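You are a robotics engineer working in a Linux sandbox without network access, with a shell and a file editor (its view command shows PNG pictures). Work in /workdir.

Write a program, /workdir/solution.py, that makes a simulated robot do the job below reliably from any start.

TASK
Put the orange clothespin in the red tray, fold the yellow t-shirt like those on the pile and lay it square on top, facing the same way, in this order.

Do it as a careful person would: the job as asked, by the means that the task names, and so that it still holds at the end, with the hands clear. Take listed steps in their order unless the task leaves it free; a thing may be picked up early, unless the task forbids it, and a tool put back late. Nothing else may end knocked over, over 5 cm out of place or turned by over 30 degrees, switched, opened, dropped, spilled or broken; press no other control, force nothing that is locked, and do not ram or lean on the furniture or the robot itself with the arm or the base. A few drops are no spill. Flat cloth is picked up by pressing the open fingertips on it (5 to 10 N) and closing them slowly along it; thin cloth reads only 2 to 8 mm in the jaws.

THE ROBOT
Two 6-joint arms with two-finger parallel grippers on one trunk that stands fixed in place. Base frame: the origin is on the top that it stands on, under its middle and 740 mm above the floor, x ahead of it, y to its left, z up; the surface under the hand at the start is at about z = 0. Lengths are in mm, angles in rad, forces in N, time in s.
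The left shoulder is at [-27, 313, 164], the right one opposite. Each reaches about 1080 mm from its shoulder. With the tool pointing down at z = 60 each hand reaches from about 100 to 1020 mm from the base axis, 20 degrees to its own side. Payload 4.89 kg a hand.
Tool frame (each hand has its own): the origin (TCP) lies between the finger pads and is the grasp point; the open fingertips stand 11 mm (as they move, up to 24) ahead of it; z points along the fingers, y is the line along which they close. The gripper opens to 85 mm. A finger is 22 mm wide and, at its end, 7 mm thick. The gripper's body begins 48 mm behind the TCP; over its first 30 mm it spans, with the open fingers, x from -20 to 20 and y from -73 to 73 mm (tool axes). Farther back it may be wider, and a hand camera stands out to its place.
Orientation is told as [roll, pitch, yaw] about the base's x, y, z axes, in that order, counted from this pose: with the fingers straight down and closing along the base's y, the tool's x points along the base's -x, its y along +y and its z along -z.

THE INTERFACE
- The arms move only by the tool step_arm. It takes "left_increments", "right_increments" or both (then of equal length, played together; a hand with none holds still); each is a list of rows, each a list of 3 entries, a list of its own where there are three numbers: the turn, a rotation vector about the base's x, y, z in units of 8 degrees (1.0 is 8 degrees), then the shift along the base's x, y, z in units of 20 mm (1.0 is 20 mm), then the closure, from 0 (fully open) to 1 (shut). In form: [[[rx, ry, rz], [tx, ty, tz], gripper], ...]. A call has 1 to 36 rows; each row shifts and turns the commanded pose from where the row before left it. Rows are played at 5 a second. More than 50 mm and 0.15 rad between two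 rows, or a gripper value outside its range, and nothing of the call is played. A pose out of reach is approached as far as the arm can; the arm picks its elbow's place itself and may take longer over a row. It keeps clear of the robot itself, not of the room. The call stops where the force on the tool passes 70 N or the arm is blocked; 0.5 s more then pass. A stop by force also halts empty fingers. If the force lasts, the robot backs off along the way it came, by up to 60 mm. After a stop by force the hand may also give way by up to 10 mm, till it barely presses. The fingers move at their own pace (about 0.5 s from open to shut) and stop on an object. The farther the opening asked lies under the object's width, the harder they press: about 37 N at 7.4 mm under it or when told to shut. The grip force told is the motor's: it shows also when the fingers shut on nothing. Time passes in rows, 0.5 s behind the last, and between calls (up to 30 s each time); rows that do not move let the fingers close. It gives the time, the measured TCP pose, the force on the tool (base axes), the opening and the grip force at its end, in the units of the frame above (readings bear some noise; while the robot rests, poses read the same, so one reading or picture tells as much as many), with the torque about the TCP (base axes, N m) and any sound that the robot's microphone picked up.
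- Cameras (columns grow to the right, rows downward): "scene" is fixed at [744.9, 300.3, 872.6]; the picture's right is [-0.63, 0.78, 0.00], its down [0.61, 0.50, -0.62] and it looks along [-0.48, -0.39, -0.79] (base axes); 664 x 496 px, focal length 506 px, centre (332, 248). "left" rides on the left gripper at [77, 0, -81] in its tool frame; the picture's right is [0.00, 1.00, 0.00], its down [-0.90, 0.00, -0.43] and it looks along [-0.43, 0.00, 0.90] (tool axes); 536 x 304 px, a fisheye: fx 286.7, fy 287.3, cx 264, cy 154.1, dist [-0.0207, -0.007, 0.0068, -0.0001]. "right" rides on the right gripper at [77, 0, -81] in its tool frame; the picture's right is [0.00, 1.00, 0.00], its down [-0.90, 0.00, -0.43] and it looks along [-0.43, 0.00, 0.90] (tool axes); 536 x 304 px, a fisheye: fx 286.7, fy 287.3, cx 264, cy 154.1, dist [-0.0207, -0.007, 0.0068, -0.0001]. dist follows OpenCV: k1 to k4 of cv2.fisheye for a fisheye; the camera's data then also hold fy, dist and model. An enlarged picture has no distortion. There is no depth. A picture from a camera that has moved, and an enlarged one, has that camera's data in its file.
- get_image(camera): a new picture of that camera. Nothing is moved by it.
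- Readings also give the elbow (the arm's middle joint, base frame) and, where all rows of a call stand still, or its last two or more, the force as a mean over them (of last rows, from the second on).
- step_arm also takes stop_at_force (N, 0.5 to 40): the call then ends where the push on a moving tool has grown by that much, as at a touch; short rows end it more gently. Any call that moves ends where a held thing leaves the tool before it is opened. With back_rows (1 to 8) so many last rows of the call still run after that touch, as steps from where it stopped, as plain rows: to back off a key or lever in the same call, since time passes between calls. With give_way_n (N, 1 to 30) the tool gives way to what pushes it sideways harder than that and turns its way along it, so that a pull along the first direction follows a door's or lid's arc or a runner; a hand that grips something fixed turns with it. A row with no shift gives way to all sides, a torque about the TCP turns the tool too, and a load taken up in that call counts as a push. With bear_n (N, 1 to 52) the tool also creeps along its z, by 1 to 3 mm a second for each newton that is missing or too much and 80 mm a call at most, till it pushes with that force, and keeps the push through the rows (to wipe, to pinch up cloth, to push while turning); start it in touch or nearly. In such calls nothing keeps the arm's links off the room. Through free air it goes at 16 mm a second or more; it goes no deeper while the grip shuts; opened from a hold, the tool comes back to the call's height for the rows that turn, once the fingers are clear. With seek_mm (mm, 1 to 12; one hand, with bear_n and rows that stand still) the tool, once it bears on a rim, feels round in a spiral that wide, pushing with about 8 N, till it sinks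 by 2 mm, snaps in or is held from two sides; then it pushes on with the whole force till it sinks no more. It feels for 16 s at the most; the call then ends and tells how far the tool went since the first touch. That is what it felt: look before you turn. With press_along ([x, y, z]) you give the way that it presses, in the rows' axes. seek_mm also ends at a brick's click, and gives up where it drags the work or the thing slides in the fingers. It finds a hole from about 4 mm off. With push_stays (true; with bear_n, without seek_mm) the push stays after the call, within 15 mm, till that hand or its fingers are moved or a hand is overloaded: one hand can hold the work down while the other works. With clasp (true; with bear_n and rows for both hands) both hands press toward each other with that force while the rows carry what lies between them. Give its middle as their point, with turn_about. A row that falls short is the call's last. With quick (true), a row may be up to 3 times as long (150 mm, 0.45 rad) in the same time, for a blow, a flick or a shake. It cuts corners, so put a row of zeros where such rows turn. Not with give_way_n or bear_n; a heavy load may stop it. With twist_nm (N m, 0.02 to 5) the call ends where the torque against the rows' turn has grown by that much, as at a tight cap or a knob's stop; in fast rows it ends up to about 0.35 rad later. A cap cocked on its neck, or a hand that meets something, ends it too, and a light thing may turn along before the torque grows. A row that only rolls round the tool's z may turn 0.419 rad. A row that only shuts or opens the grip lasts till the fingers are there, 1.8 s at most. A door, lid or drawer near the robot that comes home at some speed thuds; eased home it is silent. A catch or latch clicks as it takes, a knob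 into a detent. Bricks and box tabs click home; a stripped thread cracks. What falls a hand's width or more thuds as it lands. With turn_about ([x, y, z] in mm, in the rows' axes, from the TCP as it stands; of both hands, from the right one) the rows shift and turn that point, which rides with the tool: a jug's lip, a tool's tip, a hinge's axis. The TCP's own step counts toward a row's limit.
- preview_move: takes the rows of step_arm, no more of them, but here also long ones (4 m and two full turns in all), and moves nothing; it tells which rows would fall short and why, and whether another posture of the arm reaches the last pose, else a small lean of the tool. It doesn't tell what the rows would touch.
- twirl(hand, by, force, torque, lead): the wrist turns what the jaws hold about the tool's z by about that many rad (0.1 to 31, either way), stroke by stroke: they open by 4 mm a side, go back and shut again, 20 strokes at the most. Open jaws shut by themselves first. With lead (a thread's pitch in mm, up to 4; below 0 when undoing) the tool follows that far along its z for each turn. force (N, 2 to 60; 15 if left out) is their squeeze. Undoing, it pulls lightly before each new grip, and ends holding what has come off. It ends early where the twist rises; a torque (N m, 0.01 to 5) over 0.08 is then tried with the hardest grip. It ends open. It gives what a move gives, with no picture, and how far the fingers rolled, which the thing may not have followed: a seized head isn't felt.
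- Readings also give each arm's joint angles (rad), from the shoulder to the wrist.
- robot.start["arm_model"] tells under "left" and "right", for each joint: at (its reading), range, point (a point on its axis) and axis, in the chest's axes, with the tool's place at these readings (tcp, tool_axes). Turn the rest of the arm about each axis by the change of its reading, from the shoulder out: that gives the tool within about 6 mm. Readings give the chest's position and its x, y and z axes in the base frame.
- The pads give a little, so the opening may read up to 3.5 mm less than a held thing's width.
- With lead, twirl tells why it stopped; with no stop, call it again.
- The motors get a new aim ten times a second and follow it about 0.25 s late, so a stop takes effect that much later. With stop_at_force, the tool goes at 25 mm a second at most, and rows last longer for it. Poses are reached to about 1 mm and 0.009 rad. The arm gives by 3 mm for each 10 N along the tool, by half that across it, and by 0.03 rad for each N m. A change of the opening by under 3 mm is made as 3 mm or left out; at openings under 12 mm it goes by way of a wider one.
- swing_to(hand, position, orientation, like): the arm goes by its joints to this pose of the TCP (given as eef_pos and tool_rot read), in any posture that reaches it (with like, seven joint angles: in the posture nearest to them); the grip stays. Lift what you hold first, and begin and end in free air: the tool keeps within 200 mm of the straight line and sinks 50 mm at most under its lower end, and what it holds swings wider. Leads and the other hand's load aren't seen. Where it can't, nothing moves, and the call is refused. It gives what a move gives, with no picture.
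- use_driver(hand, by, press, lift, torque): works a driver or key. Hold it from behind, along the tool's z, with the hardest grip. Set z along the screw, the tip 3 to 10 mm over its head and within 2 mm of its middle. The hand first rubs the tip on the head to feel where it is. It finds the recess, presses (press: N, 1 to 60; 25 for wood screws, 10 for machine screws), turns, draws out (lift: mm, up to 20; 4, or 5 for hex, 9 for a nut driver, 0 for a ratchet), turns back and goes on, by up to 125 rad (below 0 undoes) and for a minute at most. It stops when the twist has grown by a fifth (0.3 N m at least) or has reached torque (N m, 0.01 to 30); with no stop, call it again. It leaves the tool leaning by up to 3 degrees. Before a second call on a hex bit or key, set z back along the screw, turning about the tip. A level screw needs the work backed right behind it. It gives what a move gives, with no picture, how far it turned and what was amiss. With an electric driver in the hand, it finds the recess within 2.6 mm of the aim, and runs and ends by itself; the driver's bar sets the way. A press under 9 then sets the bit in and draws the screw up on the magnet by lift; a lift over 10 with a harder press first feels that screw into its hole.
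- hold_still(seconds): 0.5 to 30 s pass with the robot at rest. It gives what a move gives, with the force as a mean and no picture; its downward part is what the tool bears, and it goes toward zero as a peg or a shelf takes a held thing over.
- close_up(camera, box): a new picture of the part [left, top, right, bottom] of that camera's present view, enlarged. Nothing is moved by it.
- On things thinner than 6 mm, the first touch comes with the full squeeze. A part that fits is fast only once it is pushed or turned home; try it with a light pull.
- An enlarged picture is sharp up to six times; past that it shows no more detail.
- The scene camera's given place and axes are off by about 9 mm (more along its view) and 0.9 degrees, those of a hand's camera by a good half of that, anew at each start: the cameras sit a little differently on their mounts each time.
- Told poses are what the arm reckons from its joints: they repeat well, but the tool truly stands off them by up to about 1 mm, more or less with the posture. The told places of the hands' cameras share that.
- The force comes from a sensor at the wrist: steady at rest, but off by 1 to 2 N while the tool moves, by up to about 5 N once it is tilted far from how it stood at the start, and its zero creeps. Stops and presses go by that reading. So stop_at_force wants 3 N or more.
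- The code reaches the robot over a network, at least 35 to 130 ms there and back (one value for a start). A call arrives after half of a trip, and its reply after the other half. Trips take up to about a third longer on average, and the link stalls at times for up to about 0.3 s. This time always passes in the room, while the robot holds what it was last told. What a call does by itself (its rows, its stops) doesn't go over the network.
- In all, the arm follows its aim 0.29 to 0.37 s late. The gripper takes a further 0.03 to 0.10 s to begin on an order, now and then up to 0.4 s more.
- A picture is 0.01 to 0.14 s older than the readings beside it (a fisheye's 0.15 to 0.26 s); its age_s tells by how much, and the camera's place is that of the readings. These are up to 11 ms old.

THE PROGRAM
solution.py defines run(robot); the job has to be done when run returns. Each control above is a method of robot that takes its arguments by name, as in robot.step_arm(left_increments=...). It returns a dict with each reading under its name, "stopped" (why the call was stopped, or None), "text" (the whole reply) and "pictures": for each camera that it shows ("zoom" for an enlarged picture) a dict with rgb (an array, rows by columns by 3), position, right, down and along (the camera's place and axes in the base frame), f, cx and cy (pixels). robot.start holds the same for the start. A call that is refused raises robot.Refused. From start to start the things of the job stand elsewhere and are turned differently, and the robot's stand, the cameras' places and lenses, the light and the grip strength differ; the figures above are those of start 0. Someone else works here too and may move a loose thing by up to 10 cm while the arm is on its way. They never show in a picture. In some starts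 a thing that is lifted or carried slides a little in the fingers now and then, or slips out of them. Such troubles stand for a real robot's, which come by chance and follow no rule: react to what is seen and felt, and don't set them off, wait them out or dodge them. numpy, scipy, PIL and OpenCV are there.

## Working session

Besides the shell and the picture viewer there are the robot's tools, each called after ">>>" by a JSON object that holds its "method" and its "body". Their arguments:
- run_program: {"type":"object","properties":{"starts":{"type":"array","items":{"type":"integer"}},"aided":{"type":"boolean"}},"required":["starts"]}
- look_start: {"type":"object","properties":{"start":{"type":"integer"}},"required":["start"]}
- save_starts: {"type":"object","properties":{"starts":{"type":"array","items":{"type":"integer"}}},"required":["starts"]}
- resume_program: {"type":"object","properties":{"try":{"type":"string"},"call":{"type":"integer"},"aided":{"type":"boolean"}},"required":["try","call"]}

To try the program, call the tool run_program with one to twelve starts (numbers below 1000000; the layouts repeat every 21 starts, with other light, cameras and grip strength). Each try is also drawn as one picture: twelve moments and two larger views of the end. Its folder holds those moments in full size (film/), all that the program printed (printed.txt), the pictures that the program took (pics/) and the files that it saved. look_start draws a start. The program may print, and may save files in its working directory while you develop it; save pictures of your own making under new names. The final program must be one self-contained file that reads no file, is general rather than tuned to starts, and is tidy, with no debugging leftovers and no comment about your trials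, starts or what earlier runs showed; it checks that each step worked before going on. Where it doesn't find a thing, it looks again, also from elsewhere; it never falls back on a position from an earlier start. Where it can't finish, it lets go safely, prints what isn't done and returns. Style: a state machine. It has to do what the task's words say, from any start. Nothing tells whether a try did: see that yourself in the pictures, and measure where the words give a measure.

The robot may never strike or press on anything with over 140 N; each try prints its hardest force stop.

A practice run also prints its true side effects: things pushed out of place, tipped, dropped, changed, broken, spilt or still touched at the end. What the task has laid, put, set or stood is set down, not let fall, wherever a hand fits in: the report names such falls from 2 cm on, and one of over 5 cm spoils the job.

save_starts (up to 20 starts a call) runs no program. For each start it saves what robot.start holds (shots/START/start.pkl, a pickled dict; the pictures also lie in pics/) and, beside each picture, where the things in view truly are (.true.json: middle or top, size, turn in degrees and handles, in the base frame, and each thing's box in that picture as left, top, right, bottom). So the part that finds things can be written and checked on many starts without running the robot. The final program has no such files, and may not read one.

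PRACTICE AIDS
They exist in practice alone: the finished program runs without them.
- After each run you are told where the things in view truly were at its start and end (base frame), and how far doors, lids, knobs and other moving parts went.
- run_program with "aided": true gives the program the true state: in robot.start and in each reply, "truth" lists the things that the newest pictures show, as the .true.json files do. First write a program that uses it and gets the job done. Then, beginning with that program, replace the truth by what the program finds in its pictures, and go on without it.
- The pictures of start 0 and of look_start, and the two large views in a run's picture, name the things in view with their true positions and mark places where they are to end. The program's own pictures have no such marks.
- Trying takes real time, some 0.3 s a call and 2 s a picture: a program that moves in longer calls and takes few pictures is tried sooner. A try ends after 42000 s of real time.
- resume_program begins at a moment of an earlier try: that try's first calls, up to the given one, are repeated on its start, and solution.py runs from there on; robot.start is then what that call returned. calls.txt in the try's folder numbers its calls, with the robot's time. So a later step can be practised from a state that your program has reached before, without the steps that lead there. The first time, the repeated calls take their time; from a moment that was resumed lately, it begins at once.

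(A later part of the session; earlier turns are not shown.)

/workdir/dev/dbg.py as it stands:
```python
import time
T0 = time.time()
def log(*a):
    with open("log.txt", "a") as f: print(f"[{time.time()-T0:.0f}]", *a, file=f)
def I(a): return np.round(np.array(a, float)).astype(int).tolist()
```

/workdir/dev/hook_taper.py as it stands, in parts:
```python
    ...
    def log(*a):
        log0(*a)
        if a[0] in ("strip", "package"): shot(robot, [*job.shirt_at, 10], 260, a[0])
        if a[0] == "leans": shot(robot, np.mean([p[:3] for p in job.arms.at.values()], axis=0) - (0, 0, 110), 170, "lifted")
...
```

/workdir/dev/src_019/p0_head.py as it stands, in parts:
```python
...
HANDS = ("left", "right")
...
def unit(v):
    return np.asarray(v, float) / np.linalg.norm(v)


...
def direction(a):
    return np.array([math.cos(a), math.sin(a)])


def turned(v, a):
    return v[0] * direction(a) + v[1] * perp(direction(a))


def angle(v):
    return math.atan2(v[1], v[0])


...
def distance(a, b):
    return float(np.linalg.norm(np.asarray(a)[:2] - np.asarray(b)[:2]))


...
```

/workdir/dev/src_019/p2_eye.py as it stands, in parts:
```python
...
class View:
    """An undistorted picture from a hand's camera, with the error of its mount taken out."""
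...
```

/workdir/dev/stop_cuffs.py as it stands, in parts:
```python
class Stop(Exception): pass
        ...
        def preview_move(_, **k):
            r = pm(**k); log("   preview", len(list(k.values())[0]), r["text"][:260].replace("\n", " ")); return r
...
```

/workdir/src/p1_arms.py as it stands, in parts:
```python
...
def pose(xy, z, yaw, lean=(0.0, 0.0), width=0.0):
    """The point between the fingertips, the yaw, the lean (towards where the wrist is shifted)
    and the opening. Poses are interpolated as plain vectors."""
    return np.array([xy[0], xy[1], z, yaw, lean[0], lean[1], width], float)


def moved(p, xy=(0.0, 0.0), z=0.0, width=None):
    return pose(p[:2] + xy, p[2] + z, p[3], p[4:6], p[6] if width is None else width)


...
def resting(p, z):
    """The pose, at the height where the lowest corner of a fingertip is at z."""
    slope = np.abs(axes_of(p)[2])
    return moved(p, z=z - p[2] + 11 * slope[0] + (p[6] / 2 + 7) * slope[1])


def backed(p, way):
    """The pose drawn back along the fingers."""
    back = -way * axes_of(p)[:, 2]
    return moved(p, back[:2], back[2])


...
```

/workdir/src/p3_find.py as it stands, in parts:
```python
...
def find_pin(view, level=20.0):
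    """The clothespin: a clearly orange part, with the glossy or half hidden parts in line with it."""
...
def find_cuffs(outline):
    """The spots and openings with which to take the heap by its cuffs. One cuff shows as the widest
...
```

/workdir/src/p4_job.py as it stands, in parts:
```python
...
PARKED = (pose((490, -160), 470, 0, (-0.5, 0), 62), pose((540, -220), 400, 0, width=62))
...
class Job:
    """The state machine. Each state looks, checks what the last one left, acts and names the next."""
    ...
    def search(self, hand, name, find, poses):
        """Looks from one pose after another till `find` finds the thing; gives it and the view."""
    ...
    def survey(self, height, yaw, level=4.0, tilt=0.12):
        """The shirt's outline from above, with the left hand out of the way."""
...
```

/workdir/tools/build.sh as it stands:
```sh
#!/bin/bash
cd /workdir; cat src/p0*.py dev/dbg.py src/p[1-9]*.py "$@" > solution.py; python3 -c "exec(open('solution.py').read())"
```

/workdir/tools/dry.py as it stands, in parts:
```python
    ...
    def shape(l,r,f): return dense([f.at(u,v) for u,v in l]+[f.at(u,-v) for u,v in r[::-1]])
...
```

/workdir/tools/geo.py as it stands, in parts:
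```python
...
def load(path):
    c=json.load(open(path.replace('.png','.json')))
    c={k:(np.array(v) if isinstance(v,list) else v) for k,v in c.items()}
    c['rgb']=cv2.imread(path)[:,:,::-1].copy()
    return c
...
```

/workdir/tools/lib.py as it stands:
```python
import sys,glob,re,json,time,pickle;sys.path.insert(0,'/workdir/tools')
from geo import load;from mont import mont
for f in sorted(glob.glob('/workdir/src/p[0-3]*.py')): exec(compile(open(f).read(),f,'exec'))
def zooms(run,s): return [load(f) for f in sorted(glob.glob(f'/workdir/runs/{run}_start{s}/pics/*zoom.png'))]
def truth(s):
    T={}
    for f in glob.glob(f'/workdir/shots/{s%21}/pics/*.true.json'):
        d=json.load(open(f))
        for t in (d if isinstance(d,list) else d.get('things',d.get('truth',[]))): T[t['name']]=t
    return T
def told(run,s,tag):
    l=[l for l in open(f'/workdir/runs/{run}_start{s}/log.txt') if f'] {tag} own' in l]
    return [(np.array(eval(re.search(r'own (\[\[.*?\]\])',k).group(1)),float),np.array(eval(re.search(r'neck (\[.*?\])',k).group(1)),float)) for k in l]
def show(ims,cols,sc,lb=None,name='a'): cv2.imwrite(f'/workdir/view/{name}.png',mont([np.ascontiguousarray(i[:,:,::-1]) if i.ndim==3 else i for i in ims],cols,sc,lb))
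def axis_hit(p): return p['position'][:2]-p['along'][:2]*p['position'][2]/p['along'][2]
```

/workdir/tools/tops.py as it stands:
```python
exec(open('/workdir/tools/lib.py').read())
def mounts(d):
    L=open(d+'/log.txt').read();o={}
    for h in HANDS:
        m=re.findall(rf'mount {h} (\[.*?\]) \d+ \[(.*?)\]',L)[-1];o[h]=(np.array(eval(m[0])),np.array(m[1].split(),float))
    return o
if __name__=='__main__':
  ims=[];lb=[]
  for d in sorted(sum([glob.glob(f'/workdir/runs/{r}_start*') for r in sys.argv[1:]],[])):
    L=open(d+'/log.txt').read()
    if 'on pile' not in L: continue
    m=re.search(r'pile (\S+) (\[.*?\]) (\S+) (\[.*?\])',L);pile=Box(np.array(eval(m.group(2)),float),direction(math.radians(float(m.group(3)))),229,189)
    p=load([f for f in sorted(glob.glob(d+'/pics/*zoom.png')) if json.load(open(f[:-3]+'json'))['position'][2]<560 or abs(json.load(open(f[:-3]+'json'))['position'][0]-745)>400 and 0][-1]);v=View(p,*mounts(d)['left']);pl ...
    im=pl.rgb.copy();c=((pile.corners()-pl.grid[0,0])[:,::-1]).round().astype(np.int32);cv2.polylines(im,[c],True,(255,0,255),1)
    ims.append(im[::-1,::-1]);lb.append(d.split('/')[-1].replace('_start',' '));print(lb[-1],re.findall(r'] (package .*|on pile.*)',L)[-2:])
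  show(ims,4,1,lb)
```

```bash
cd /workdir && cat dev/r10.py; cat runs/024_start111/log.txt | cut -c1-420 | head -30; cat tools/kin.py
```

```text
def run(robot):
    job = Job(robot); arms = job.arms
    job.table_edge = 638; job.shirt_at = np.array([290., -420])
    job.mount["right"] = np.array([0.7737, 3.7199, 2.2568, 0.0033, -0.0016, -0.0072])
    job.grey["right"] = np.array([-0.01, 0.01])
    outline, _ = job.survey(450, 0, 8, 0)
    ends = find_cuffs(outline); log(ends)
    spots = dict(zip(HANDS, [e[0] for e in ends]))
    across = unit(spots["left"] - spots["right"])
    def pv(tag, paths):
        ever_longer = (arms.rows(paths, 40 * k, 0.15 * k) for k in range(1, 20))
        rows = next(rows for rows in ever_longer if all(len(part) <= 36 for part in rows.values()))
        t = robot.preview_move(**{hand + "_increments": rows[hand] for hand in paths})["text"]
        log(tag, len(rows["left"]), t[:330].replace("\n", " / ") if "fall short" in t else "OK")
    for lean in (0.35, 0.5, 0.2):
      for twist in (0, -0.35, 0.35):
        ac = turned(across, twist)
        for parked in ((540, -220, 400), (540, -100, 500), (650, -150, 300)):
            g = resting(pose(spots["left"], 0, angle(ac) - math.pi, lean * ac, 38), -1.5); hov = backed(g, 110)
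            pk = pose(parked[:2], parked[2], 0, width=62)
            pv((lean, twist, parked), {"left": [pose((420, 100), 300, -1.2, width=62), moved(hov, (60, 120), 80), hov, g], "right": [pk] * 4})
[68] [(array([ 205.73721721, -344.79726469]), 38), (array([ 293.36474984, -519.18480095]), 62)]
[68] (0.35, 0, (540, -220, 400)) 25 left hand would fall short: row 21, 22 (row 21: the arm would meet the other arm; short by 5.0 mm and 0.0 rad; no clear posture reaches the last pose from here)
[69] (0.35, 0, (540, -100, 500)) 27 left hand would fall short: row 24, 27 (row 24: the arm would meet the other arm; short by 9.0 mm and 0.0 rad; no clear posture reaches the last pose from here)
[69] (0.35, 0, (650, -150, 300)) 27 left hand would fall short: row 23, 24 (row 23: the arm would meet the other arm; short by 7.0 mm and 0.0 rad; no clear posture reaches the last pose from here)
[70] (0.35, -0.35, (540, -220, 400)) 25 left hand would fall short: row 22 (row 22: the arm would meet the other arm; short by 5.0 mm and 0.0 rad; no clear posture reaches the last pose from here)
[70] (0.35, -0.35, (540, -100, 500)) 27 OK
[70] (0.35, -0.35, (650, -150, 300)) 27 OK
[70] (0.35, 0.35, (540, -220, 400)) 26 left hand would fall short: row 22, 23 (row 22: the arm would meet the other arm; short by 21.0 mm and 0.0 rad; no clear posture reaches the last pose from here)
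[71] (0.35, 0.35, (540, -100, 500)) 28 left hand would fall short: row 24, 25 (row 24: the arm would meet the other arm; short by 37.0 mm and 0.0 rad; no clear posture reaches the last pose from here)
[71] (0.35, 0.35, (650, -150, 300)) 28 left hand would fall short: row 22, 23, 24, 25 (row 22: the arm would meet the other arm; short by 30.0 mm and 0.0 rad; no clear posture reaches the last pose from here)
[72] (0.5, 0, (540, -220, 400)) 25 left hand would fall short: row 21, 22 (row 21: the arm would meet the other arm; short by 16.0 mm and 0.0 rad; no clear posture reaches the last pose from here)
[72] (0.5, 0, (540, -100, 500)) 27 left hand would fall short: row 24 (row 24: the arm would meet the other arm; short by 15.0 mm and 0.0 rad; no clear posture reaches the last pose from here)
[72] (0.5, 0, (650, -150, 300)) 27 left hand would fall short: row 23, 24 (row 23: the arm would meet the other arm; short by 15.0 mm and 0.0 rad; no clear posture reaches the last pose from here)
[73] (0.5, -0.35, (540, -220, 400)) 25 left hand would fall short: row 22 (row 22: the arm would meet the other arm; short by 6.0 mm and 0.0 rad; no clear posture reaches the last pose from here)
[73] (0.5, -0.35, (540, -100, 500)) 27 OK
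[73] (0.5, -0.35, (650, -150, 300)) 27 OK
[74] (0.5, 0.35, (540, -220, 400)) 26 left hand would fall short: row 21, 22, 23 (row 21: the arm would meet the other arm; short by 17.0 mm and 0.0 rad; no clear posture reaches the last pose from here)
[74] (0.5, 0.35, (540, -100, 500)) 28 left hand would fall short: row 24, 25 (row 24: the arm would meet the other arm; short by 28.0 mm and 0.0 rad; no clear posture reaches the last pose from here)
[74] (0.5, 0.35, (650, -150, 300)) 28 left hand would fall short: row 23, 24, 25 (row 23: the arm would meet the other arm; short by 22.0 mm and 0.0 rad; no clear posture reaches the last pose from here)
[75] (0.2, 0, (540, -220, 400)) 26 left hand would fall short: row 26 (row 26: the arm would meet the robot's body; short by 23.0 mm and 0.0 rad; no clear posture reaches the last pose from here; it does with the tool turned by [0.175, 0.489, -0.07] rad about the base axes)
[75] (0.2, 0, (540, -100, 500)) 28 left hand would fall short: row 28 (row 28: the arm would meet the robot's body; short by 24.0 mm and 0.0 rad; no clear posture reaches the last pose from here; it does with the tool turned by [0.175, 0.489, -0.07] rad about the base axes)
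[75] (0.2, 0, (650, -150, 300)) 28 left hand would fall short: row 22, 23, 24, 25 (row 22: the arm would meet the other arm; short by 39.0 mm and 0.0 rad; no clear posture reaches the last pose from here; it does with the tool turned by [0.175, 0.489, -0.07] rad about the base axes)
[76] (0.2, -0.35, (540, -220, 400)) 25 left hand would fall short: row 25 (row 25: the arm would meet the robot's body; short by 17.0 mm and 0.0 rad; no clear posture reaches the last pose from here; it does with the tool turned by [0.332, 0.401, -0.07] rad about the base axes)
[76] (0.2, -0.35, (540, -100, 500)) 27 left hand would fall short: row 27 (row 27: the arm would meet the robot's body; short by 17.0 mm and 0.0 rad; no clear posture reaches the last pose from here; it does with the tool turned by [0.332, 0.401, -0.07] rad about the base axes)
[76] (0.2, -0.35, (650, -150, 300)) 27 left hand would fall short: row 24 (row 24: the arm would meet the other arm; short by 34.0 mm and 0.0 rad; no clear posture reaches the last pose from here; it does with the tool turned by [0.332, 0.401, -0.07] rad about the base axes)
[77] (0.2, 0.35, (540, -220, 400)) 26 left hand would fall short: row 23, 24, 25, 26 (row 23: the arm would meet the other arm; short by 30.0 mm and 0.0 rad; no clear posture reaches the last pose from here)
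[77] (0.2, 0.35, (540, -100, 500)) 28 left hand would fall short: row 24, 25 (row 24: the arm would meet the other arm; short by 33.0 mm and 0.0 rad; no clear posture reaches the last pose from here)
[78] (0.2, 0.35, (650, -150, 300)) 28 left hand would fall short: row 21, 22, 23, 24, 25 (row 21: the arm would meet the other arm; short by 35.0 mm and 0.052 rad; no clear posture reaches the last pose from here)
import math,numpy as np,sys
sys.path.insert(0,'/workdir/dev')
from base2 import *
def ik(h,p):
    A=axes_of(p); tcp=tcp_of(p); z=A[:,2]; W=tcp-242*z
    d=W[:2]-BASE[h]; r=np.linalg.norm(d)
    if r<134.5: return None
    s=1 if h=='left' else -1
    hd=angle(d)+s*math.asin(134/r); f=np.array([*direction(hd),0]); lat=np.array([*(-s*perp(f)),0]); up=np.array([0,0,1.])
    a5=np.cross(lat,z); 
    if np.linalg.norm(a5)<0.15: return None
    a5=unit(a5)*np.sign(np.cross(lat,-up)@f)
    S=np.array([*BASE[h],164.]); W2=W-100*a5
    a,b=(W2-S)@f,(W2-S)@up; D=math.hypot(a,b)
    if D>816: return None
    el=math.acos(np.clip((D*D-425**2-392**2)/(2*425*392),-1,1))
    if el>2.86: return None
    q2=math.atan2(a,b)-math.atan2(392*math.sin(el),425+392*math.cos(el))
    if q2<-1.65: return None
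    E=S+425*(math.sin(q2)*f+math.cos(q2)*up); W1=W2-127*lat
    cam=tcp+A@np.array([77,0,-81.])
    caps={'base':(S-164*up,S+10*up,62),'link':(S,S+145*lat,58),'upper':(S+138*lat,E+138*lat,50),'elbow':(E,E+145*lat,58),'fore':(E+7*lat,W1,42),
     'w1':(W1-10*lat,W2,42),'w2':(W2-15*a5,W,42),'w3':(W-15*z,tcp-85*z,42),'fing':(tcp-60*z,tcp+10*z,22),'cam':(tcp-100*z,cam,24),
     'kn':(tcp-55*z-(20+p[6]*.4)*A[:,1],tcp-55*z+(20+p[6]*.4)*A[:,1],20)}
    return dict(hd=hd,q2=q2,el=el,caps=caps,D=D)
def segd(a,b):
    t=np.linspace(0,1,25)[:,None];P=a[0]+t*(a[1]-a[0]);d=b[1]-b[0]
    k=np.clip((P-b[0])@d/(d@d),0,1)[:,None]
    return np.linalg.norm(P-b[0]-k*d,axis=1).min()-a[2]-b[2]
POLE=(np.array([-25,0,0.]),np.array([-135,0,1000.]),24)
def clear(ps):
    K={h:ik(h,p) for h,p in ps.items()}
    if any(k is None for k in K.values()): return {'IK':[h for h,k in K.items() if k is None]},K
    o={}
    if len(K)==2: o['arms']=min((round(segd(a,b)),n,m) for n,a in K['left']['caps'].items() for m,b in K['right']['caps'].items())
    for h,k in K.items():
        c=k['caps']
        o[h[0]+'pole']=min((round(segd(a,POLE)) if False else round(segd(a,POLE)),n) for n,a in c.items())
        o[h[0]+'self']=min((round(segd(c[n],c[m])),n,m) for n in('w1','w2','w3','fing','cam','kn') for m in('base','link','upper')+(('fore',) if n in('cam','fing','kn') else ()))
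        o[h[0]+'hd']=round(math.degrees(k['hd']));o[h[0]+'D']=round(k['D'])
    return o,K
def cloth_clear(K,P):
    best=(999,'')
    for h,k in K.items():
        for n in('base','link','upper'):
            a,b,r=k['caps'][n];d=b-a;t=np.clip((P-a)@d/(d@d),0,1)[:,None]
            best=min(best,(round(np.linalg.norm(P-a-t*d,axis=1).min()-r),h[0]+n))
    return best
```

```bash
cd /workdir && cat > dev/r12.py <<'EOF'


def run(robot):
    job = Job(robot); arms = job.arms
    job.table_edge = 638; job.shirt_at = np.array([290., -420])
    job.mount["right"] = np.array([0.3935, 3.8346, 1.3148, 0.0033, -0.0004, -0.0089])
    job.grey["right"] = np.array([-0.01, 0.01])
    outline, _ = job.survey(450, 0, 8, 0)
    ends = find_cuffs(outline); log(ends)
    spots, widths = (dict(zip(HANDS, part)) for part in zip(*sorted(ends, key=lambda end: -end[0][1])))
    across = unit(spots["left"] - spots["right"])
    def pv(tag, paths):
        ever_longer = (arms.rows(paths, 40 * k, 0.15 * k) for k in range(1, 20))
        rows = next(rows for rows in ever_longer if all(len(part) <= 36 for part in rows.values()))
        t = robot.preview_move(**{hand + "_increments": rows[hand] for hand in paths})["text"]
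        t = t.replace("hand would fall short", "").replace("the arm would meet", "").replace("no clear posture reaches the last pose from here", "")
        log(tag, len(rows["left"]), t[:260].replace("\n", " / ") if "short" in t else "OK")
        return "short" not in t
    def grip(hand, lean, twist):
        ac = turned(across, twist)
        return [resting(pose(spots[hand], 0, angle(ac) - math.pi, lean * ac, width), -1.5) for width in np.linspace(widths[hand], 0, 5)]
    for twist in (0, -0.35, -0.6):
      for parked in (PARKED[0], pose((540, -100), 500, 0, width=62), pose((500, -100), 470, 0, (-0.5, 0), 62)):
        L = grip("left", 0.35, twist); R = grip("right", -0.2, 0)
        hl, hr = backed(L[0], 110), backed(R[0], 110)
        first = [pose((420, 100), 300, -1.2, width=62), moved(hl, (60, 120), 80), hl, L[0]]
        if not pv((twist, I(parked[:3])), {"left": first, "right": [parked] * 4}): continue
        for pull in (35, 70, 105):
            holding = moved(L[-1], pull * direction(0.4), 12); holding[4] += 0.45
            overhead = moved(hr, z=parked[2] - hr[2]); lift = (0.35 * (480 - spots["left"][0]), 0)
            if not pv(("  hold", pull), {"left": first + [holding], "right": [parked] * 5}): continue
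            if not pv(("  over", pull), {"left": first + [holding] * 2, "right": [parked] * 5 + [overhead]}): continue
            if not pv(("  grip", pull), {"left": first + [holding] * 3, "right": [parked] * 5 + [overhead, R[0]]}): continue
            pv(("  lift", pull), {"left": first + [holding] * 3 + [moved(holding, lift, 48)], "right": [parked] * 5 + [overhead, R[0], moved(R[-1], lift, 60)]})
EOF
tools/build.sh dev/r12.py
```

```text
(no output)
```

>>> {"method": "resume_program", "body": {"try": "026_start111", "call": 46}}

```text
start 111: the program ran to its end; ended at 69 s after 62 calls; force stops 0; side effects: none; picture: runs/027_start111/film.png
truly, at the start (base frame, mm): orange clothespin middle [181.0, 339.0, 17.0], turned -129.0 degrees; red tray inside top [198.0, 221.0, 15.0], turned 27.0 degrees; yellow t-shirt middle [284.0, -415.0, 28.0], its own corners (two of the hem, then the upper outer ends) [[221.0, -398.0, 2.0], [250.0, -485.0, 2.0], [281.0, -512.0, 1.0], [239.0, -333.0, 1.0]], the middle of its top edge [384.0, -434.0, 2.0], 20% lying open; red tray middle [198.0, 221.0, 26.0], turned 27.0 degrees
truly, at the end (base frame, mm): orange clothespin middle [199.0, 221.0, 23.0], turned -107.0 degrees; red tray inside top [198.0, 221.0, 15.0], turned 27.0 degrees; yellow t-shirt middle [284.0, -415.0, 28.0], its own corners (two of the hem, then the upper outer ends) [[221.0, -398.0, 2.0], [250.0, -485.0, 2.0], [281.0, -512.0, 1.0], [239.0, -333.0, 1.0]], the middle of its top edge [384.0, -434.0, 2.0], 20% lying open; red tray middle [198.0, 221.0, 26.0], turned 27.0 degrees
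```

```bash
cd /workdir && cut -c1-250 runs/027_start111/log.txt
```

```text
[66] [(array([ 205.04260084, -345.20766561]), 38), (array([ 293.35581307, -519.39066217]), 62)]
[67] (0, [490, -160, 470]) 25 left : row 25 (row 25:  the robot's body; short by 27.0 mm and 0.0 rad; )
[67] (0, [540, -100, 500]) 27 left : row 24 (row 24:  the other arm; short by 15.0 mm and 0.0 rad; )
[67] (0, [500, -100, 470]) 26 left : row 26 (row 26:  the robot's body; short by 27.0 mm and 0.0 rad; )
[68] (-0.35, [490, -160, 470]) 25 left : row 25 (row 25:  the robot's body; short by 3.0 mm and 0.0 rad; )
[68] (-0.35, [540, -100, 500]) 27 OK
[68] ('  hold', 35) 30 OK
[69] ('  over', 35) 24 right : row 23, 24 (row 23:  the other arm; short by 64.0 mm and 0.157 rad; another posture of the arm reaches the last pose)
[69] ('  hold', 70) 30 OK
[69] ('  over', 70) 24 OK
[70] ('  grip', 70) 31 OK
[70] ('  lift', 70) 33 OK
[71] ('  hold', 105) 30 OK
[71] ('  over', 105) 24 OK
[71] ('  grip', 105) 31 OK
[72] ('  lift', 105) 33 OK
[72] (-0.35, [500, -100, 470]) 26 OK
[72] ('  hold', 35) 29 OK
[73] ('  over', 35) 23 right : row 21, 22, 23 (row 21:  the other arm; short by 19.0 mm and 0.052 rad; another posture of the arm reaches the last pose)
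[73] ('  hold', 70) 29 OK
[74] ('  over', 70) 23 OK
[74] ('  grip', 70) 29 OK
[74] ('  lift', 70) 31 OK
[75] ('  hold', 105) 29 OK
[75] ('  over', 105) 23 OK
[75] ('  grip', 105) 29 OK
[76] ('  lift', 105) 31 OK
[76] (-0.6, [490, -160, 470]) 25 OK
[76] ('  hold', 35) 28 OK
[77] ('  over', 35) 22 right : row 21, 22 (row 21:  the other arm; short by 64.0 mm and 0.192 rad; another posture of the arm reaches the last pose)
[77] ('  hold', 70) 28 OK
[77] ('  over', 70) 22 OK
[78] ('  grip', 70) 28 OK
[78] ('  lift', 70) 30 OK
[78] ('  hold', 105) 28 OK
[79] ('  over', 105) 22 OK
[79] ('  grip', 105) 28 OK
[79] ('  lift', 105) 30 OK
[80] (-0.6, [540, -100, 500]) 27 OK
[80] ('  hold', 35) 30 OK
[80] ('  over', 35) 24 right : row 23, 24 (row 23:  the other arm; short by 42.0 mm and 0.105 rad; another posture of the arm reaches the last pose)
[81] ('  hold', 70) 30 OK
[81] ('  over', 70) 24 OK
[81] ('  grip', 70) 31 OK
[82] ('  lift', 70) 33 OK
[82] ('  hold', 105) 30 OK
[82] ('  over', 105) 24 OK
[83] ('  grip', 105) 31 OK
[83] ('  lift', 105) 33 OK
[83] (-0.6, [500, -100, 470]) 26 OK
[84] ('  hold', 35) 29 OK
[84] ('  over', 35) 23 right : row 22, 23 (row 22:  the other arm; short by 66.0 mm and 0.175 rad; another posture of the arm reaches the last pose)
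[85] ('  hold', 70) 29 OK
[85] ('  over', 70) 23 OK
[85] ('  grip', 70) 29 OK
[86] ('  lift', 70) 31 OK
[86] ('  hold', 105) 29 OK
[87] ('  over', 105) 23 OK
[87] ('  grip', 105) 29 OK
[87] ('  lift', 105) 31 OK
```

```bash
cd /workdir && for d in runs/026_start*; do echo $d $(grep -A1 '\] cuffs' $d/log.txt | tr '\n' ' ' | sed 's/holding.*\] \[/ /' | cut -c1-90); done; for s in 130 145; do grep -vE "TRUTH|mount" runs/026_start$s/log.txt | cut -c1-170 | sed -n '6,70p'; done
```

```text
runs/026_start105 [141] cuffs [[380, -383], [390, -579]] 392, -601, 108]
runs/026_start111
runs/026_start119 [144] cuffs [[358, -402], [452, -572]] 463, -591, 108]
runs/026_start126 [143] cuffs [[383, -384], [393, -579]] 394, -601, 108]
runs/026_start128 [120] cuffs [[397, -418], [418, -611]] 420, -633, 108]
runs/026_start130 [149] cuffs [[271, -354], [327, -541]] 490, -160, 470]
runs/026_start131 [124] cuffs [[441, -396], [517, -575]] 525, -596, 108]
runs/026_start132
runs/026_start140 [147] cuffs [[358, -401], [453, -571]] 464, -590, 108]
runs/026_start143 [126] cuffs [[410, -413], [534, -565]] 548, -582, 108]
runs/026_start145 [127] cuffs [[398, -464], [443, -654]] 448, -675, 108]
runs/026_start146 [130] cuffs [[353, -443], [495, -576]] 540, -220, 400]
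stopped in row 15 (left hand): the force on the tool changed by as much as was asked; the commanded pose now lies on the row's line, as far along as the tool got
[110] gripped 14.0 [193, 340, 10] [] [0, 0, 0]
[119] over tray [221, 191, 69] ([233, 180], [71, 13]) ([222, 187], [98, 87]) [220, 191] 14.0
[123] over tray [209, 198, 69] ([222, 186], [71, 13]) ([220, 188], [96, 85]) [222, 187] 14.0
[131] set down [209, 198, 27] 27 [0, 1, 0] 14.0
[149] cuffs [[271, -354], [327, -541]] holding [ 3.0285e+02 -3.4059e+02  1.4270e+01 -1.2800e+00  3.5000e-01  3.4000e-01
  0.0000e+00] [490, -160, 470]
[156] drift [('left', [271, -354], array([0., 2.]), 0.94)]
[250] hold [('left', 3.6, 25.1, [0, 0, 6])]
[483] drift [('right', [327, -541], array([-3.,  2.]), 0.89)]
[656] hold [('right', 2.4, 25.2, [0, 0, 4])]
[904] hold [('left', 3.2, 24.4, [-1, 0, 1]), ('right', 2.4, 24.9, [0, -1, 0])]
[1146] LAG 51.6 stopped in row 32 (left hand): the force on the tool changed by as much as was asked; the commanded pose now lies on the row's line, as far along as the t
stopped in row 32 (left hand): the force on the tool changed by as much as was asked; the commanded pose now lies on the row's line, as far along as the tool got
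[1146] hold [('left', 3.2, 24.6, [-1, -4, 1]), ('right', 2.4, 25.1, [0, 3, 0])]
[1146] half 228.69018129377096 stopped in row 32 (left hand): the force on the tool changed by as much as was asked; the commanded pose now lies on the row's line, as far
[1286] hold [('left', 3.2, 25.2, [-1, 1, 1]), ('right', 2.4, 24.7, [0, 0, 1])]
[1338] drift [('left', [395, 25], array([-1.,  1.]), 0.99), ('right', [376, -268], array([-1., -1.]), 0.99)]
[1404] hold [('left', 3.2, 10.3, [-2, 0, 8]), ('right', 3.2, 9.8, [-4, 0, 14])]
[1506] firmed ['left', 'right']
[1506] hold [('left', 2.8, 24.8, [0, 0, 6]), ('right', 2.8, 24.8, [0, -1, 7])]
[1506] place [310, -250] 60 hem [[391, 37], [371, -280]]
[1620] hold [('left', 2.4, 25.0, [0, 0, 0]), ('right', 2.4, 24.9, [0, 1, -1])]
[1894] flat [328, -253] 62 426
[1900] side 1 [428, 87] 165 ['left', 'right']
[1906] drift [('left', [390, 179], array([-2.,  0.]), 0.97), ('right', [171, -50], array([-2.,  1.]), 0.99)]
[1992] hold [('left', 3.2, 25.2, [-2, 2, 7]), ('right', 3.6, 14.5, [-2, 1, 8])]
[2280] firmed ['right']
[2280] hold [('right', 4.8, 3.3, [0, 2, 5])]
[2382] firmed ['right']
[2382] hold [('right', 3.6, 21.5, [-2, -2, 18])]
[2502] folded [3.2, 3.6]
[2557] side 1 [437, -8] -6 []
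[2557] side -1 [418, 79] 95 ['left', 'right']
[2562] drift [('left', [638, 36], array([0., 1.]), 0.99), ('right', [520, -238], array([-1.,  3.]), 0.98)]
[2661] hold [('left', 3.6, 17.6, [1, 0, 6]), ('right', 4.8, 14.5, [3, -2, 10])]
[2774] firmed ['right']
[2774] hold [('right', 4.4, 24.6, [1, 0, 10])]
[2904] folded [3.6, 4.4]
[2983] side 1 [436, -6] -9 []
[2983] side -1 [435, -6] 14 []
[2988] strip [221, -9] [436, 154]
[2995] drift [('left', [482, 154], array([0., 2.]), 0.97), ('right', [573, 103], array([0., 3.]), 0.97)]
[3074] hold [('left', 2.4, 15.9, [0, 2, 5]), ('right', 2.0, 19.6, [0, 2, 5])]
[3201] halved [2.0, 2.0]
[3272] package [230, 164]
[3278] drift [('left', [387, -34], array([-1., -1.]), 0.95), ('right', [488, -88], array([ 2., -3.]), 0.96)]
[3426] hold [('left', 8.4, 24.1, [1, 3, 9]), ('right', 7.6, 13.5, [1, 3, 8])]
[3600] firmed ['right']
[3600] hold [('right', 7.6, 18.2, [0, 2, 9])]
[3738] hold [('left', 8.0, 22.0, [0, 0, 0]), ('right', 6.8, 16.1, [0, 0, -1])]
[3780] leans [array([-0.45, -0.3 ]), array([0.62, 0.  ])]
[3977] hold [('left', 8.0, 22.0, [0, 1, 0]), ('right', 6.4, 15.8, [1, 2, -1])]
[4137] placed [8.0, 6.4]
[4214] on pile [9, 4] 0.0 [237, 178] [-110, -90] [127, 99]
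[109] set down [262, 141, 19] 19 [0, 0, 1] 14.4
[127] cuffs [[398, -464], [443, -654]] holding [ 3.9779e+02 -4.6445e+02  1.4270e+01 -1.3400e+00 -8.0000e-02  3.4000e-01
  0.0000e+00] [448, -675, 108]
[135] drift [('left', [398, -464], array([0., 3.]), 0.94)]
[282] hold [('left', 3.3, 23.6, [0, 0, 4])]
[379] drift [('right', [443, -654], array([2., 1.]), 0.98)]
[740] hold [('right', 4.8, 2.8, [-1, 0, 3])]
[808] firmed ['right']
[808] hold [('right', 3.3, 24.4, [-1, 0, 3])]
[998] hold [('left', 3.3, 24.4, [0, 1, 0]), ('right', 3.3, 24.0, [-1, 0, -1])]
[1249] LAG 59.1 stopped in row 32 (right hand): the force on the tool changed by as much as was asked; the commanded pose now lies on the row's line, as far along as the 
stopped in row 32 (right hand): the force on the tool changed by as much as was asked; the commanded pose now lies on the row's line, as far along as the tool got
[1249] hold [('left', 3.3, 24.2, [1, -3, 0]), ('right', 3.3, 23.2, [-2, 3, -1])]
[1249] half 221.02919103379008 stopped in row 32 (right hand): the force on the tool changed by as much as was asked; the commanded pose now lies on the row's line, as fa
[1400] hold [('left', 3.3, 23.9, [-1, 1, 2]), ('right', 3.3, 24.0, [-1, 0, 0])]
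[1459] drift [('left', [409, 20], array([-1.,  2.]), 0.99), ('right', [391, -270], array([0., 0.]), 0.98)]
[1528] hold [('left', 3.3, 6.8, [-2, 0, 8]), ('right', 2.7, 23.0, [-1, 0, 4])]
[1602] firmed ['left']
[1602] hold [('left', 2.4, 23.7, [-2, -1, 9])]
[1603] place [320, -280] 52 hem [[406, 32], [387, -282]]
[1718] hold [('left', 2.4, 24.0, [0, 0, 0]), ('right', 2.7, 23.6, [0, 0, -2])]
[1983] flat [331, -301] 55 435
[1990] side 1 [439, 89] 167 ['left', 'right']
[1995] drift [('left', [453, 130], array([-3.,  1.]), 0.97), ('right', [199, -78], array([-2., -1.]), 0.98)]
[2078] hold [('left', 3.6, 9.1, [-3, 3, 11]), ('right', 2.4, 17.2, [-2, 1, 7])]
[2167] firmed ['left']
[2167] hold [('left', 3.3, 22.5, [0, 0, 8])]
[2263] folded [2.7, 2.4]
[2306] side 1 [451, 0] 4 []
[2306] side -1 [424, 84] 148 ['left', 'right']
[2312] drift [('left', [684, -51], array([-1.,  2.]), 0.99), ('right', [569, -339], array([0., 7.]), 0.96)]
[2397] hold [('left', 3.6, 18.1, [1, -2, 7]), ('right', 3.6, 15.8, [1, -2, 4])]
[2520] folded [3.6, 3.6]
[2587] side 1 [445, 15] 5 []
[2587] side -1 [445, -18] 0 []
[2592] strip [226, 4] [445, 156]
[2598] drift [('left', [530, 99], array([2., 0.]), 0.97), ('right', [615, 39], array([-1.,  3.]), 0.97)]
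[2686] hold [('left', 2.7, 16.2, [1, 2, 8]), ('right', 2.1, 13.3, [0, 2, 5])]
[2784] firmed ['right']
[2784] hold [('right', 1.5, 23.8, [0, 0, 6])]
[2924] halved [2.4, 1.5]
[3006] package [230, 164]
[3012] drift [('left', [408, -81], array([-2.,  2.]), 0.97), ('right', [502, -149], array([ 1., -6.]), 0.99)]
[3173] hold [('left', 8.4, 13.1, [1, 3, 8]), ('right', 6.9, 16.3, [1, 2, 6])]
[3337] firmed ['left']
[3337] hold [('left', 7.5, 13.4, [2, 1, 8])]
[3521] firmed ['left']
[3521] hold [('left', 7.2, 21.3, [2, 0, 7])]
[3680] hold [('left', 7.2, 20.6, [1, 1, 0]), ('right', 6.9, 15.6, [-1, 0, -1])]
[3688] leans [array([-0.45, -0.3 ]), array([ 0.25, -0.  ])]
[3878] hold [('left', 6.9, 20.0, [0, 1, 1]), ('right', 6.3, 15.6, [0, 0, -1])]
[4071] placed [6.9, 6.9]
[4151] on pile [4, -5] -2.9 [233, 170] [-115, -99] [118, 84]
```

```bash
cd /workdir && grep -vE "TRUTH" runs/026_start130/log.txt | cut -c1-220 | sed -n '1,9p'; rm -f view/a.png; python3 - <<'EOF'
exec(open('/workdir/tools/lib.py').read())
ims=[];lb=[]
for f in sorted(glob.glob('runs/026_start130/pics/*zoom.png'))[11:19]:
    j=json.load(open(f[:-3]+'json'));print(f[-12:],np.round(j['position']))
    im=load(f)['rgb'];h,w=im.shape[:2];ims.append(cv2.resize(im,(380,380*h//w)));lb.append(f[-12:-9])
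show(ims,4,1,lb)
EOF
```

```text
[0] CREASE [-4.0, -22.0]
[53] mount left [4.2963, 1.9585, 16.9094, -0.003, -0.0014, 0.0133] 192 [-0.01  0.02]
[55] mount right [2.1065, -2.9158, -7.4735, 0.0132, -0.0046, -0.0049] 990 [-0.03 -0.01]
[71] edge 690.6086016236279 pile 37.0 [4, 204] 0.6 [217, 179]
[87] pin [189, 341] -10 [69, 16] lean [-0.2   0.41 -0.08] [0.0, 0.0, 0.0]
[99] pin [192, 339] -11 [80, 15] lean [ 2.96  0.41 -0.08] [0.0, 0.0, 0.0]
[105] LAG 2.2 stopped in row 15 (left hand): the force on the tool changed by as much as was asked; the commanded pose now lies on the row's line, as far along as the tool got {'left': ([1.0, 0.0, 2.0], [192, 339, 6])} 0
stopped in row 15 (left hand): the force on the tool changed by as much as was asked; the commanded pose now lies on the row's line, as far along as the tool got
[110] gripped 14.0 [193, 340, 10] [] [0, 0, 0]
022_zoom.png [ 342. -272.  340.]
026_zoom.png [ 61. 200. 471.]
030_zoom.png [280. 186. 421.]
039_zoom.png [202. 333. 212.]
050_zoom.png [334. 313. 148.]
060_zoom.png [307. 118. 135.]
063_zoom.png [296. 125. 135.]
069_zoom.png [281. 186. 421.]
```

View /workdir/view/a.png

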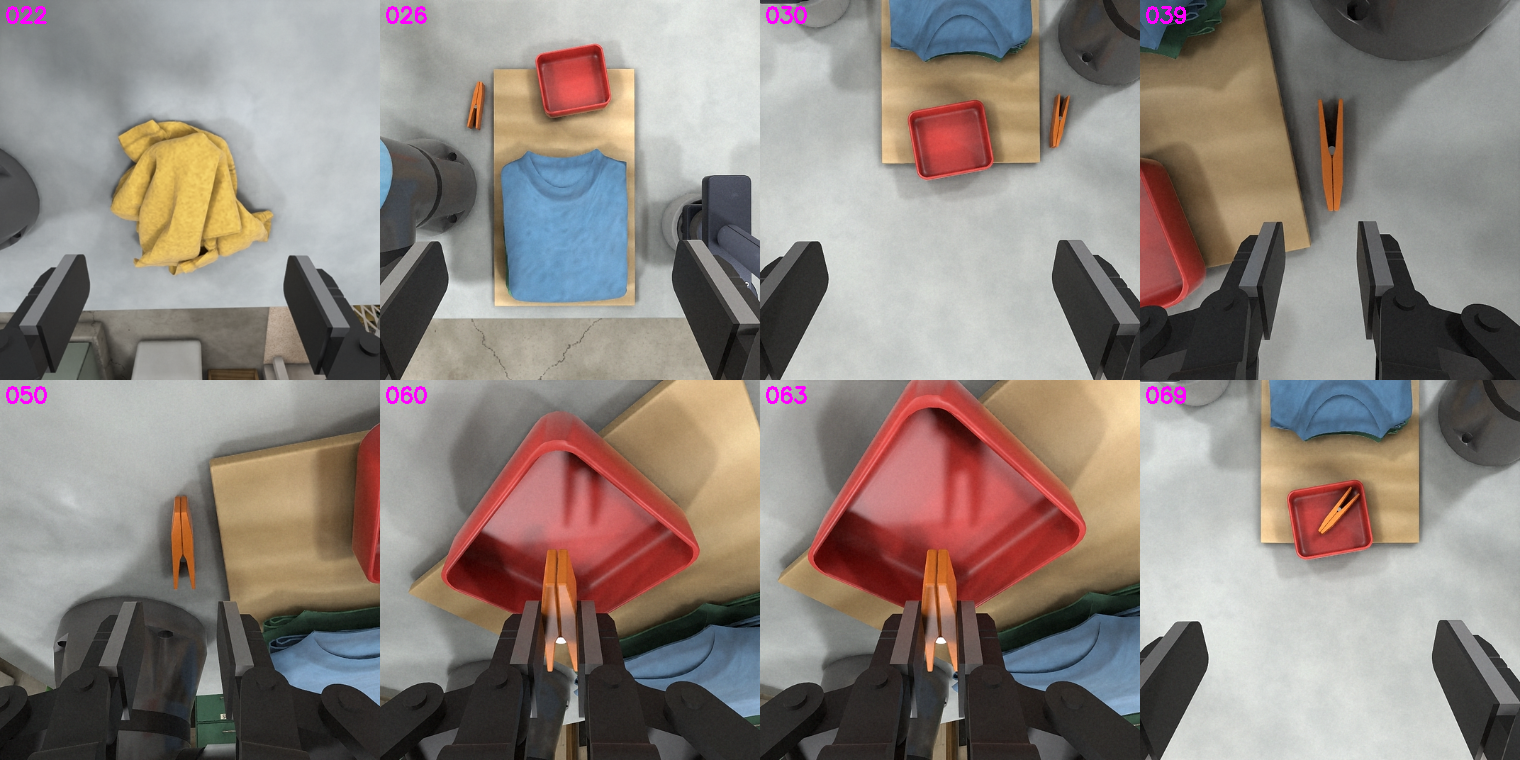

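```bash
cd /workdir && python3 - <<'EOF'
exec(open('/workdir/tools/lib.py').read())
from tops import mounts
for d in sorted(glob.glob('runs/026_start*')+glob.glob('runs/022_start*')):
    L=open(d+'/log.txt').read();M=mounts(d)['left']
    m=re.search(r'over tray (\[.*?\]) (.*)',L);ab=np.array(eval(m.group(1)),float)
    g=re.findall(r'gripped \S+ (\[.*?\])',L[:m.start()])[-1];gr=eval(re.findall(r'\] pin .* (\[[^\[]*\])\n',L[:m.start()])[-1])
    hang=eval(g)[2]-gr[1]
    fs=[f for f in sorted(glob.glob(d+'/pics/*zoom.png')) if 60<(lambda j:j['position'][2]-ab[2])(json.load(open(f[:-3]+'json')))<125 and distance(json.load(open(f[:-3]+'json'))['position'],ab)<130]
    if not fs: print(d,'none');continue
    v=View(load(fs[0]),*M);o=[]
    for lv in (ab[2]+10,ab[2]-hang+12,ab[2]-hang+8):
        p=find_pin(v,lv);o.append(None if p is None else (round(distance(p.origin,ab)),round(p.length)))
    print(d[5:],'hang',hang,o,M[0][:3].round(0))
EOF
```

```text
022_start100 hang 5.0 [(1, 72), (3, 75), (6, 78)] [-2.  2.  9.]
022_start101 hang 5.0 [None, None, None] [1. 4. 4.]
022_start103 hang 2.0 [(2, 78), (2, 78), (3, 82)] [-2. -4.  3.]
022_start104 hang 15.0 [(1, 75), (5, 83), (7, 86)] [-3. -2.  1.]
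022_start105 hang 2.0 [(2, 78), (2, 78), (1, 81)] [ 0. -1. -2.]
022_start106 hang 1.0 [(2, 79), (3, 78), (1, 81)] [ 1.  2. 12.]
022_start107 hang 1.0 [None, None, None] [1. 2. 3.]
022_start109 hang 10.0 [(16, 80), (1, 94), None] [-4. -4. 10.]
022_start110 hang 1.0 [(1, 77), (2, 76), (2, 78)] [-1.  4. 14.]
runs/022_start111 none
022_start119 hang 2.0 [(3, 76), (3, 76), (2, 79)] [-0.  3.  5.]
022_start122 hang 5.0 [None, None, None] [-4.  1.  4.]
026_start105 hang 2.0 [(2, 78), (2, 78), (2, 81)] [ 0. -2. -2.]
runs/026_start111 none
026_start119 hang 2.0 [(2, 78), (2, 78), (4, 81)] [-0.  4.  4.]
026_start126 hang 2.0 [(1, 76), (1, 76), (2, 80)] [-0. -0.  8.]
026_start128 hang 1.0 [(1, 80), (2, 79), (3, 83)] [-2. -6. 12.]
026_start130 hang 10.0 [(16, 72), (2, 84), (6, 90)] [ 4.  2. 17.]
026_start131 hang 1.0 [(0, 80), (1, 80), (3, 83)] [ 1. -1.  5.]
runs/026_start132 none
026_start140 hang 2.0 [(1, 79), (1, 79), (4, 83)] [-2. -2. -0.]
026_start143 hang 5.0 [None, None, None] [ 0.  1. -3.]
026_start145 hang 2.0 [(2, 79), (2, 79), (3, 82)] [ 4. -3.  0.]
026_start146 hang 15.0 [(4, 76), (4, 85), (5, 88)] [ 1. -5.  6.]
```

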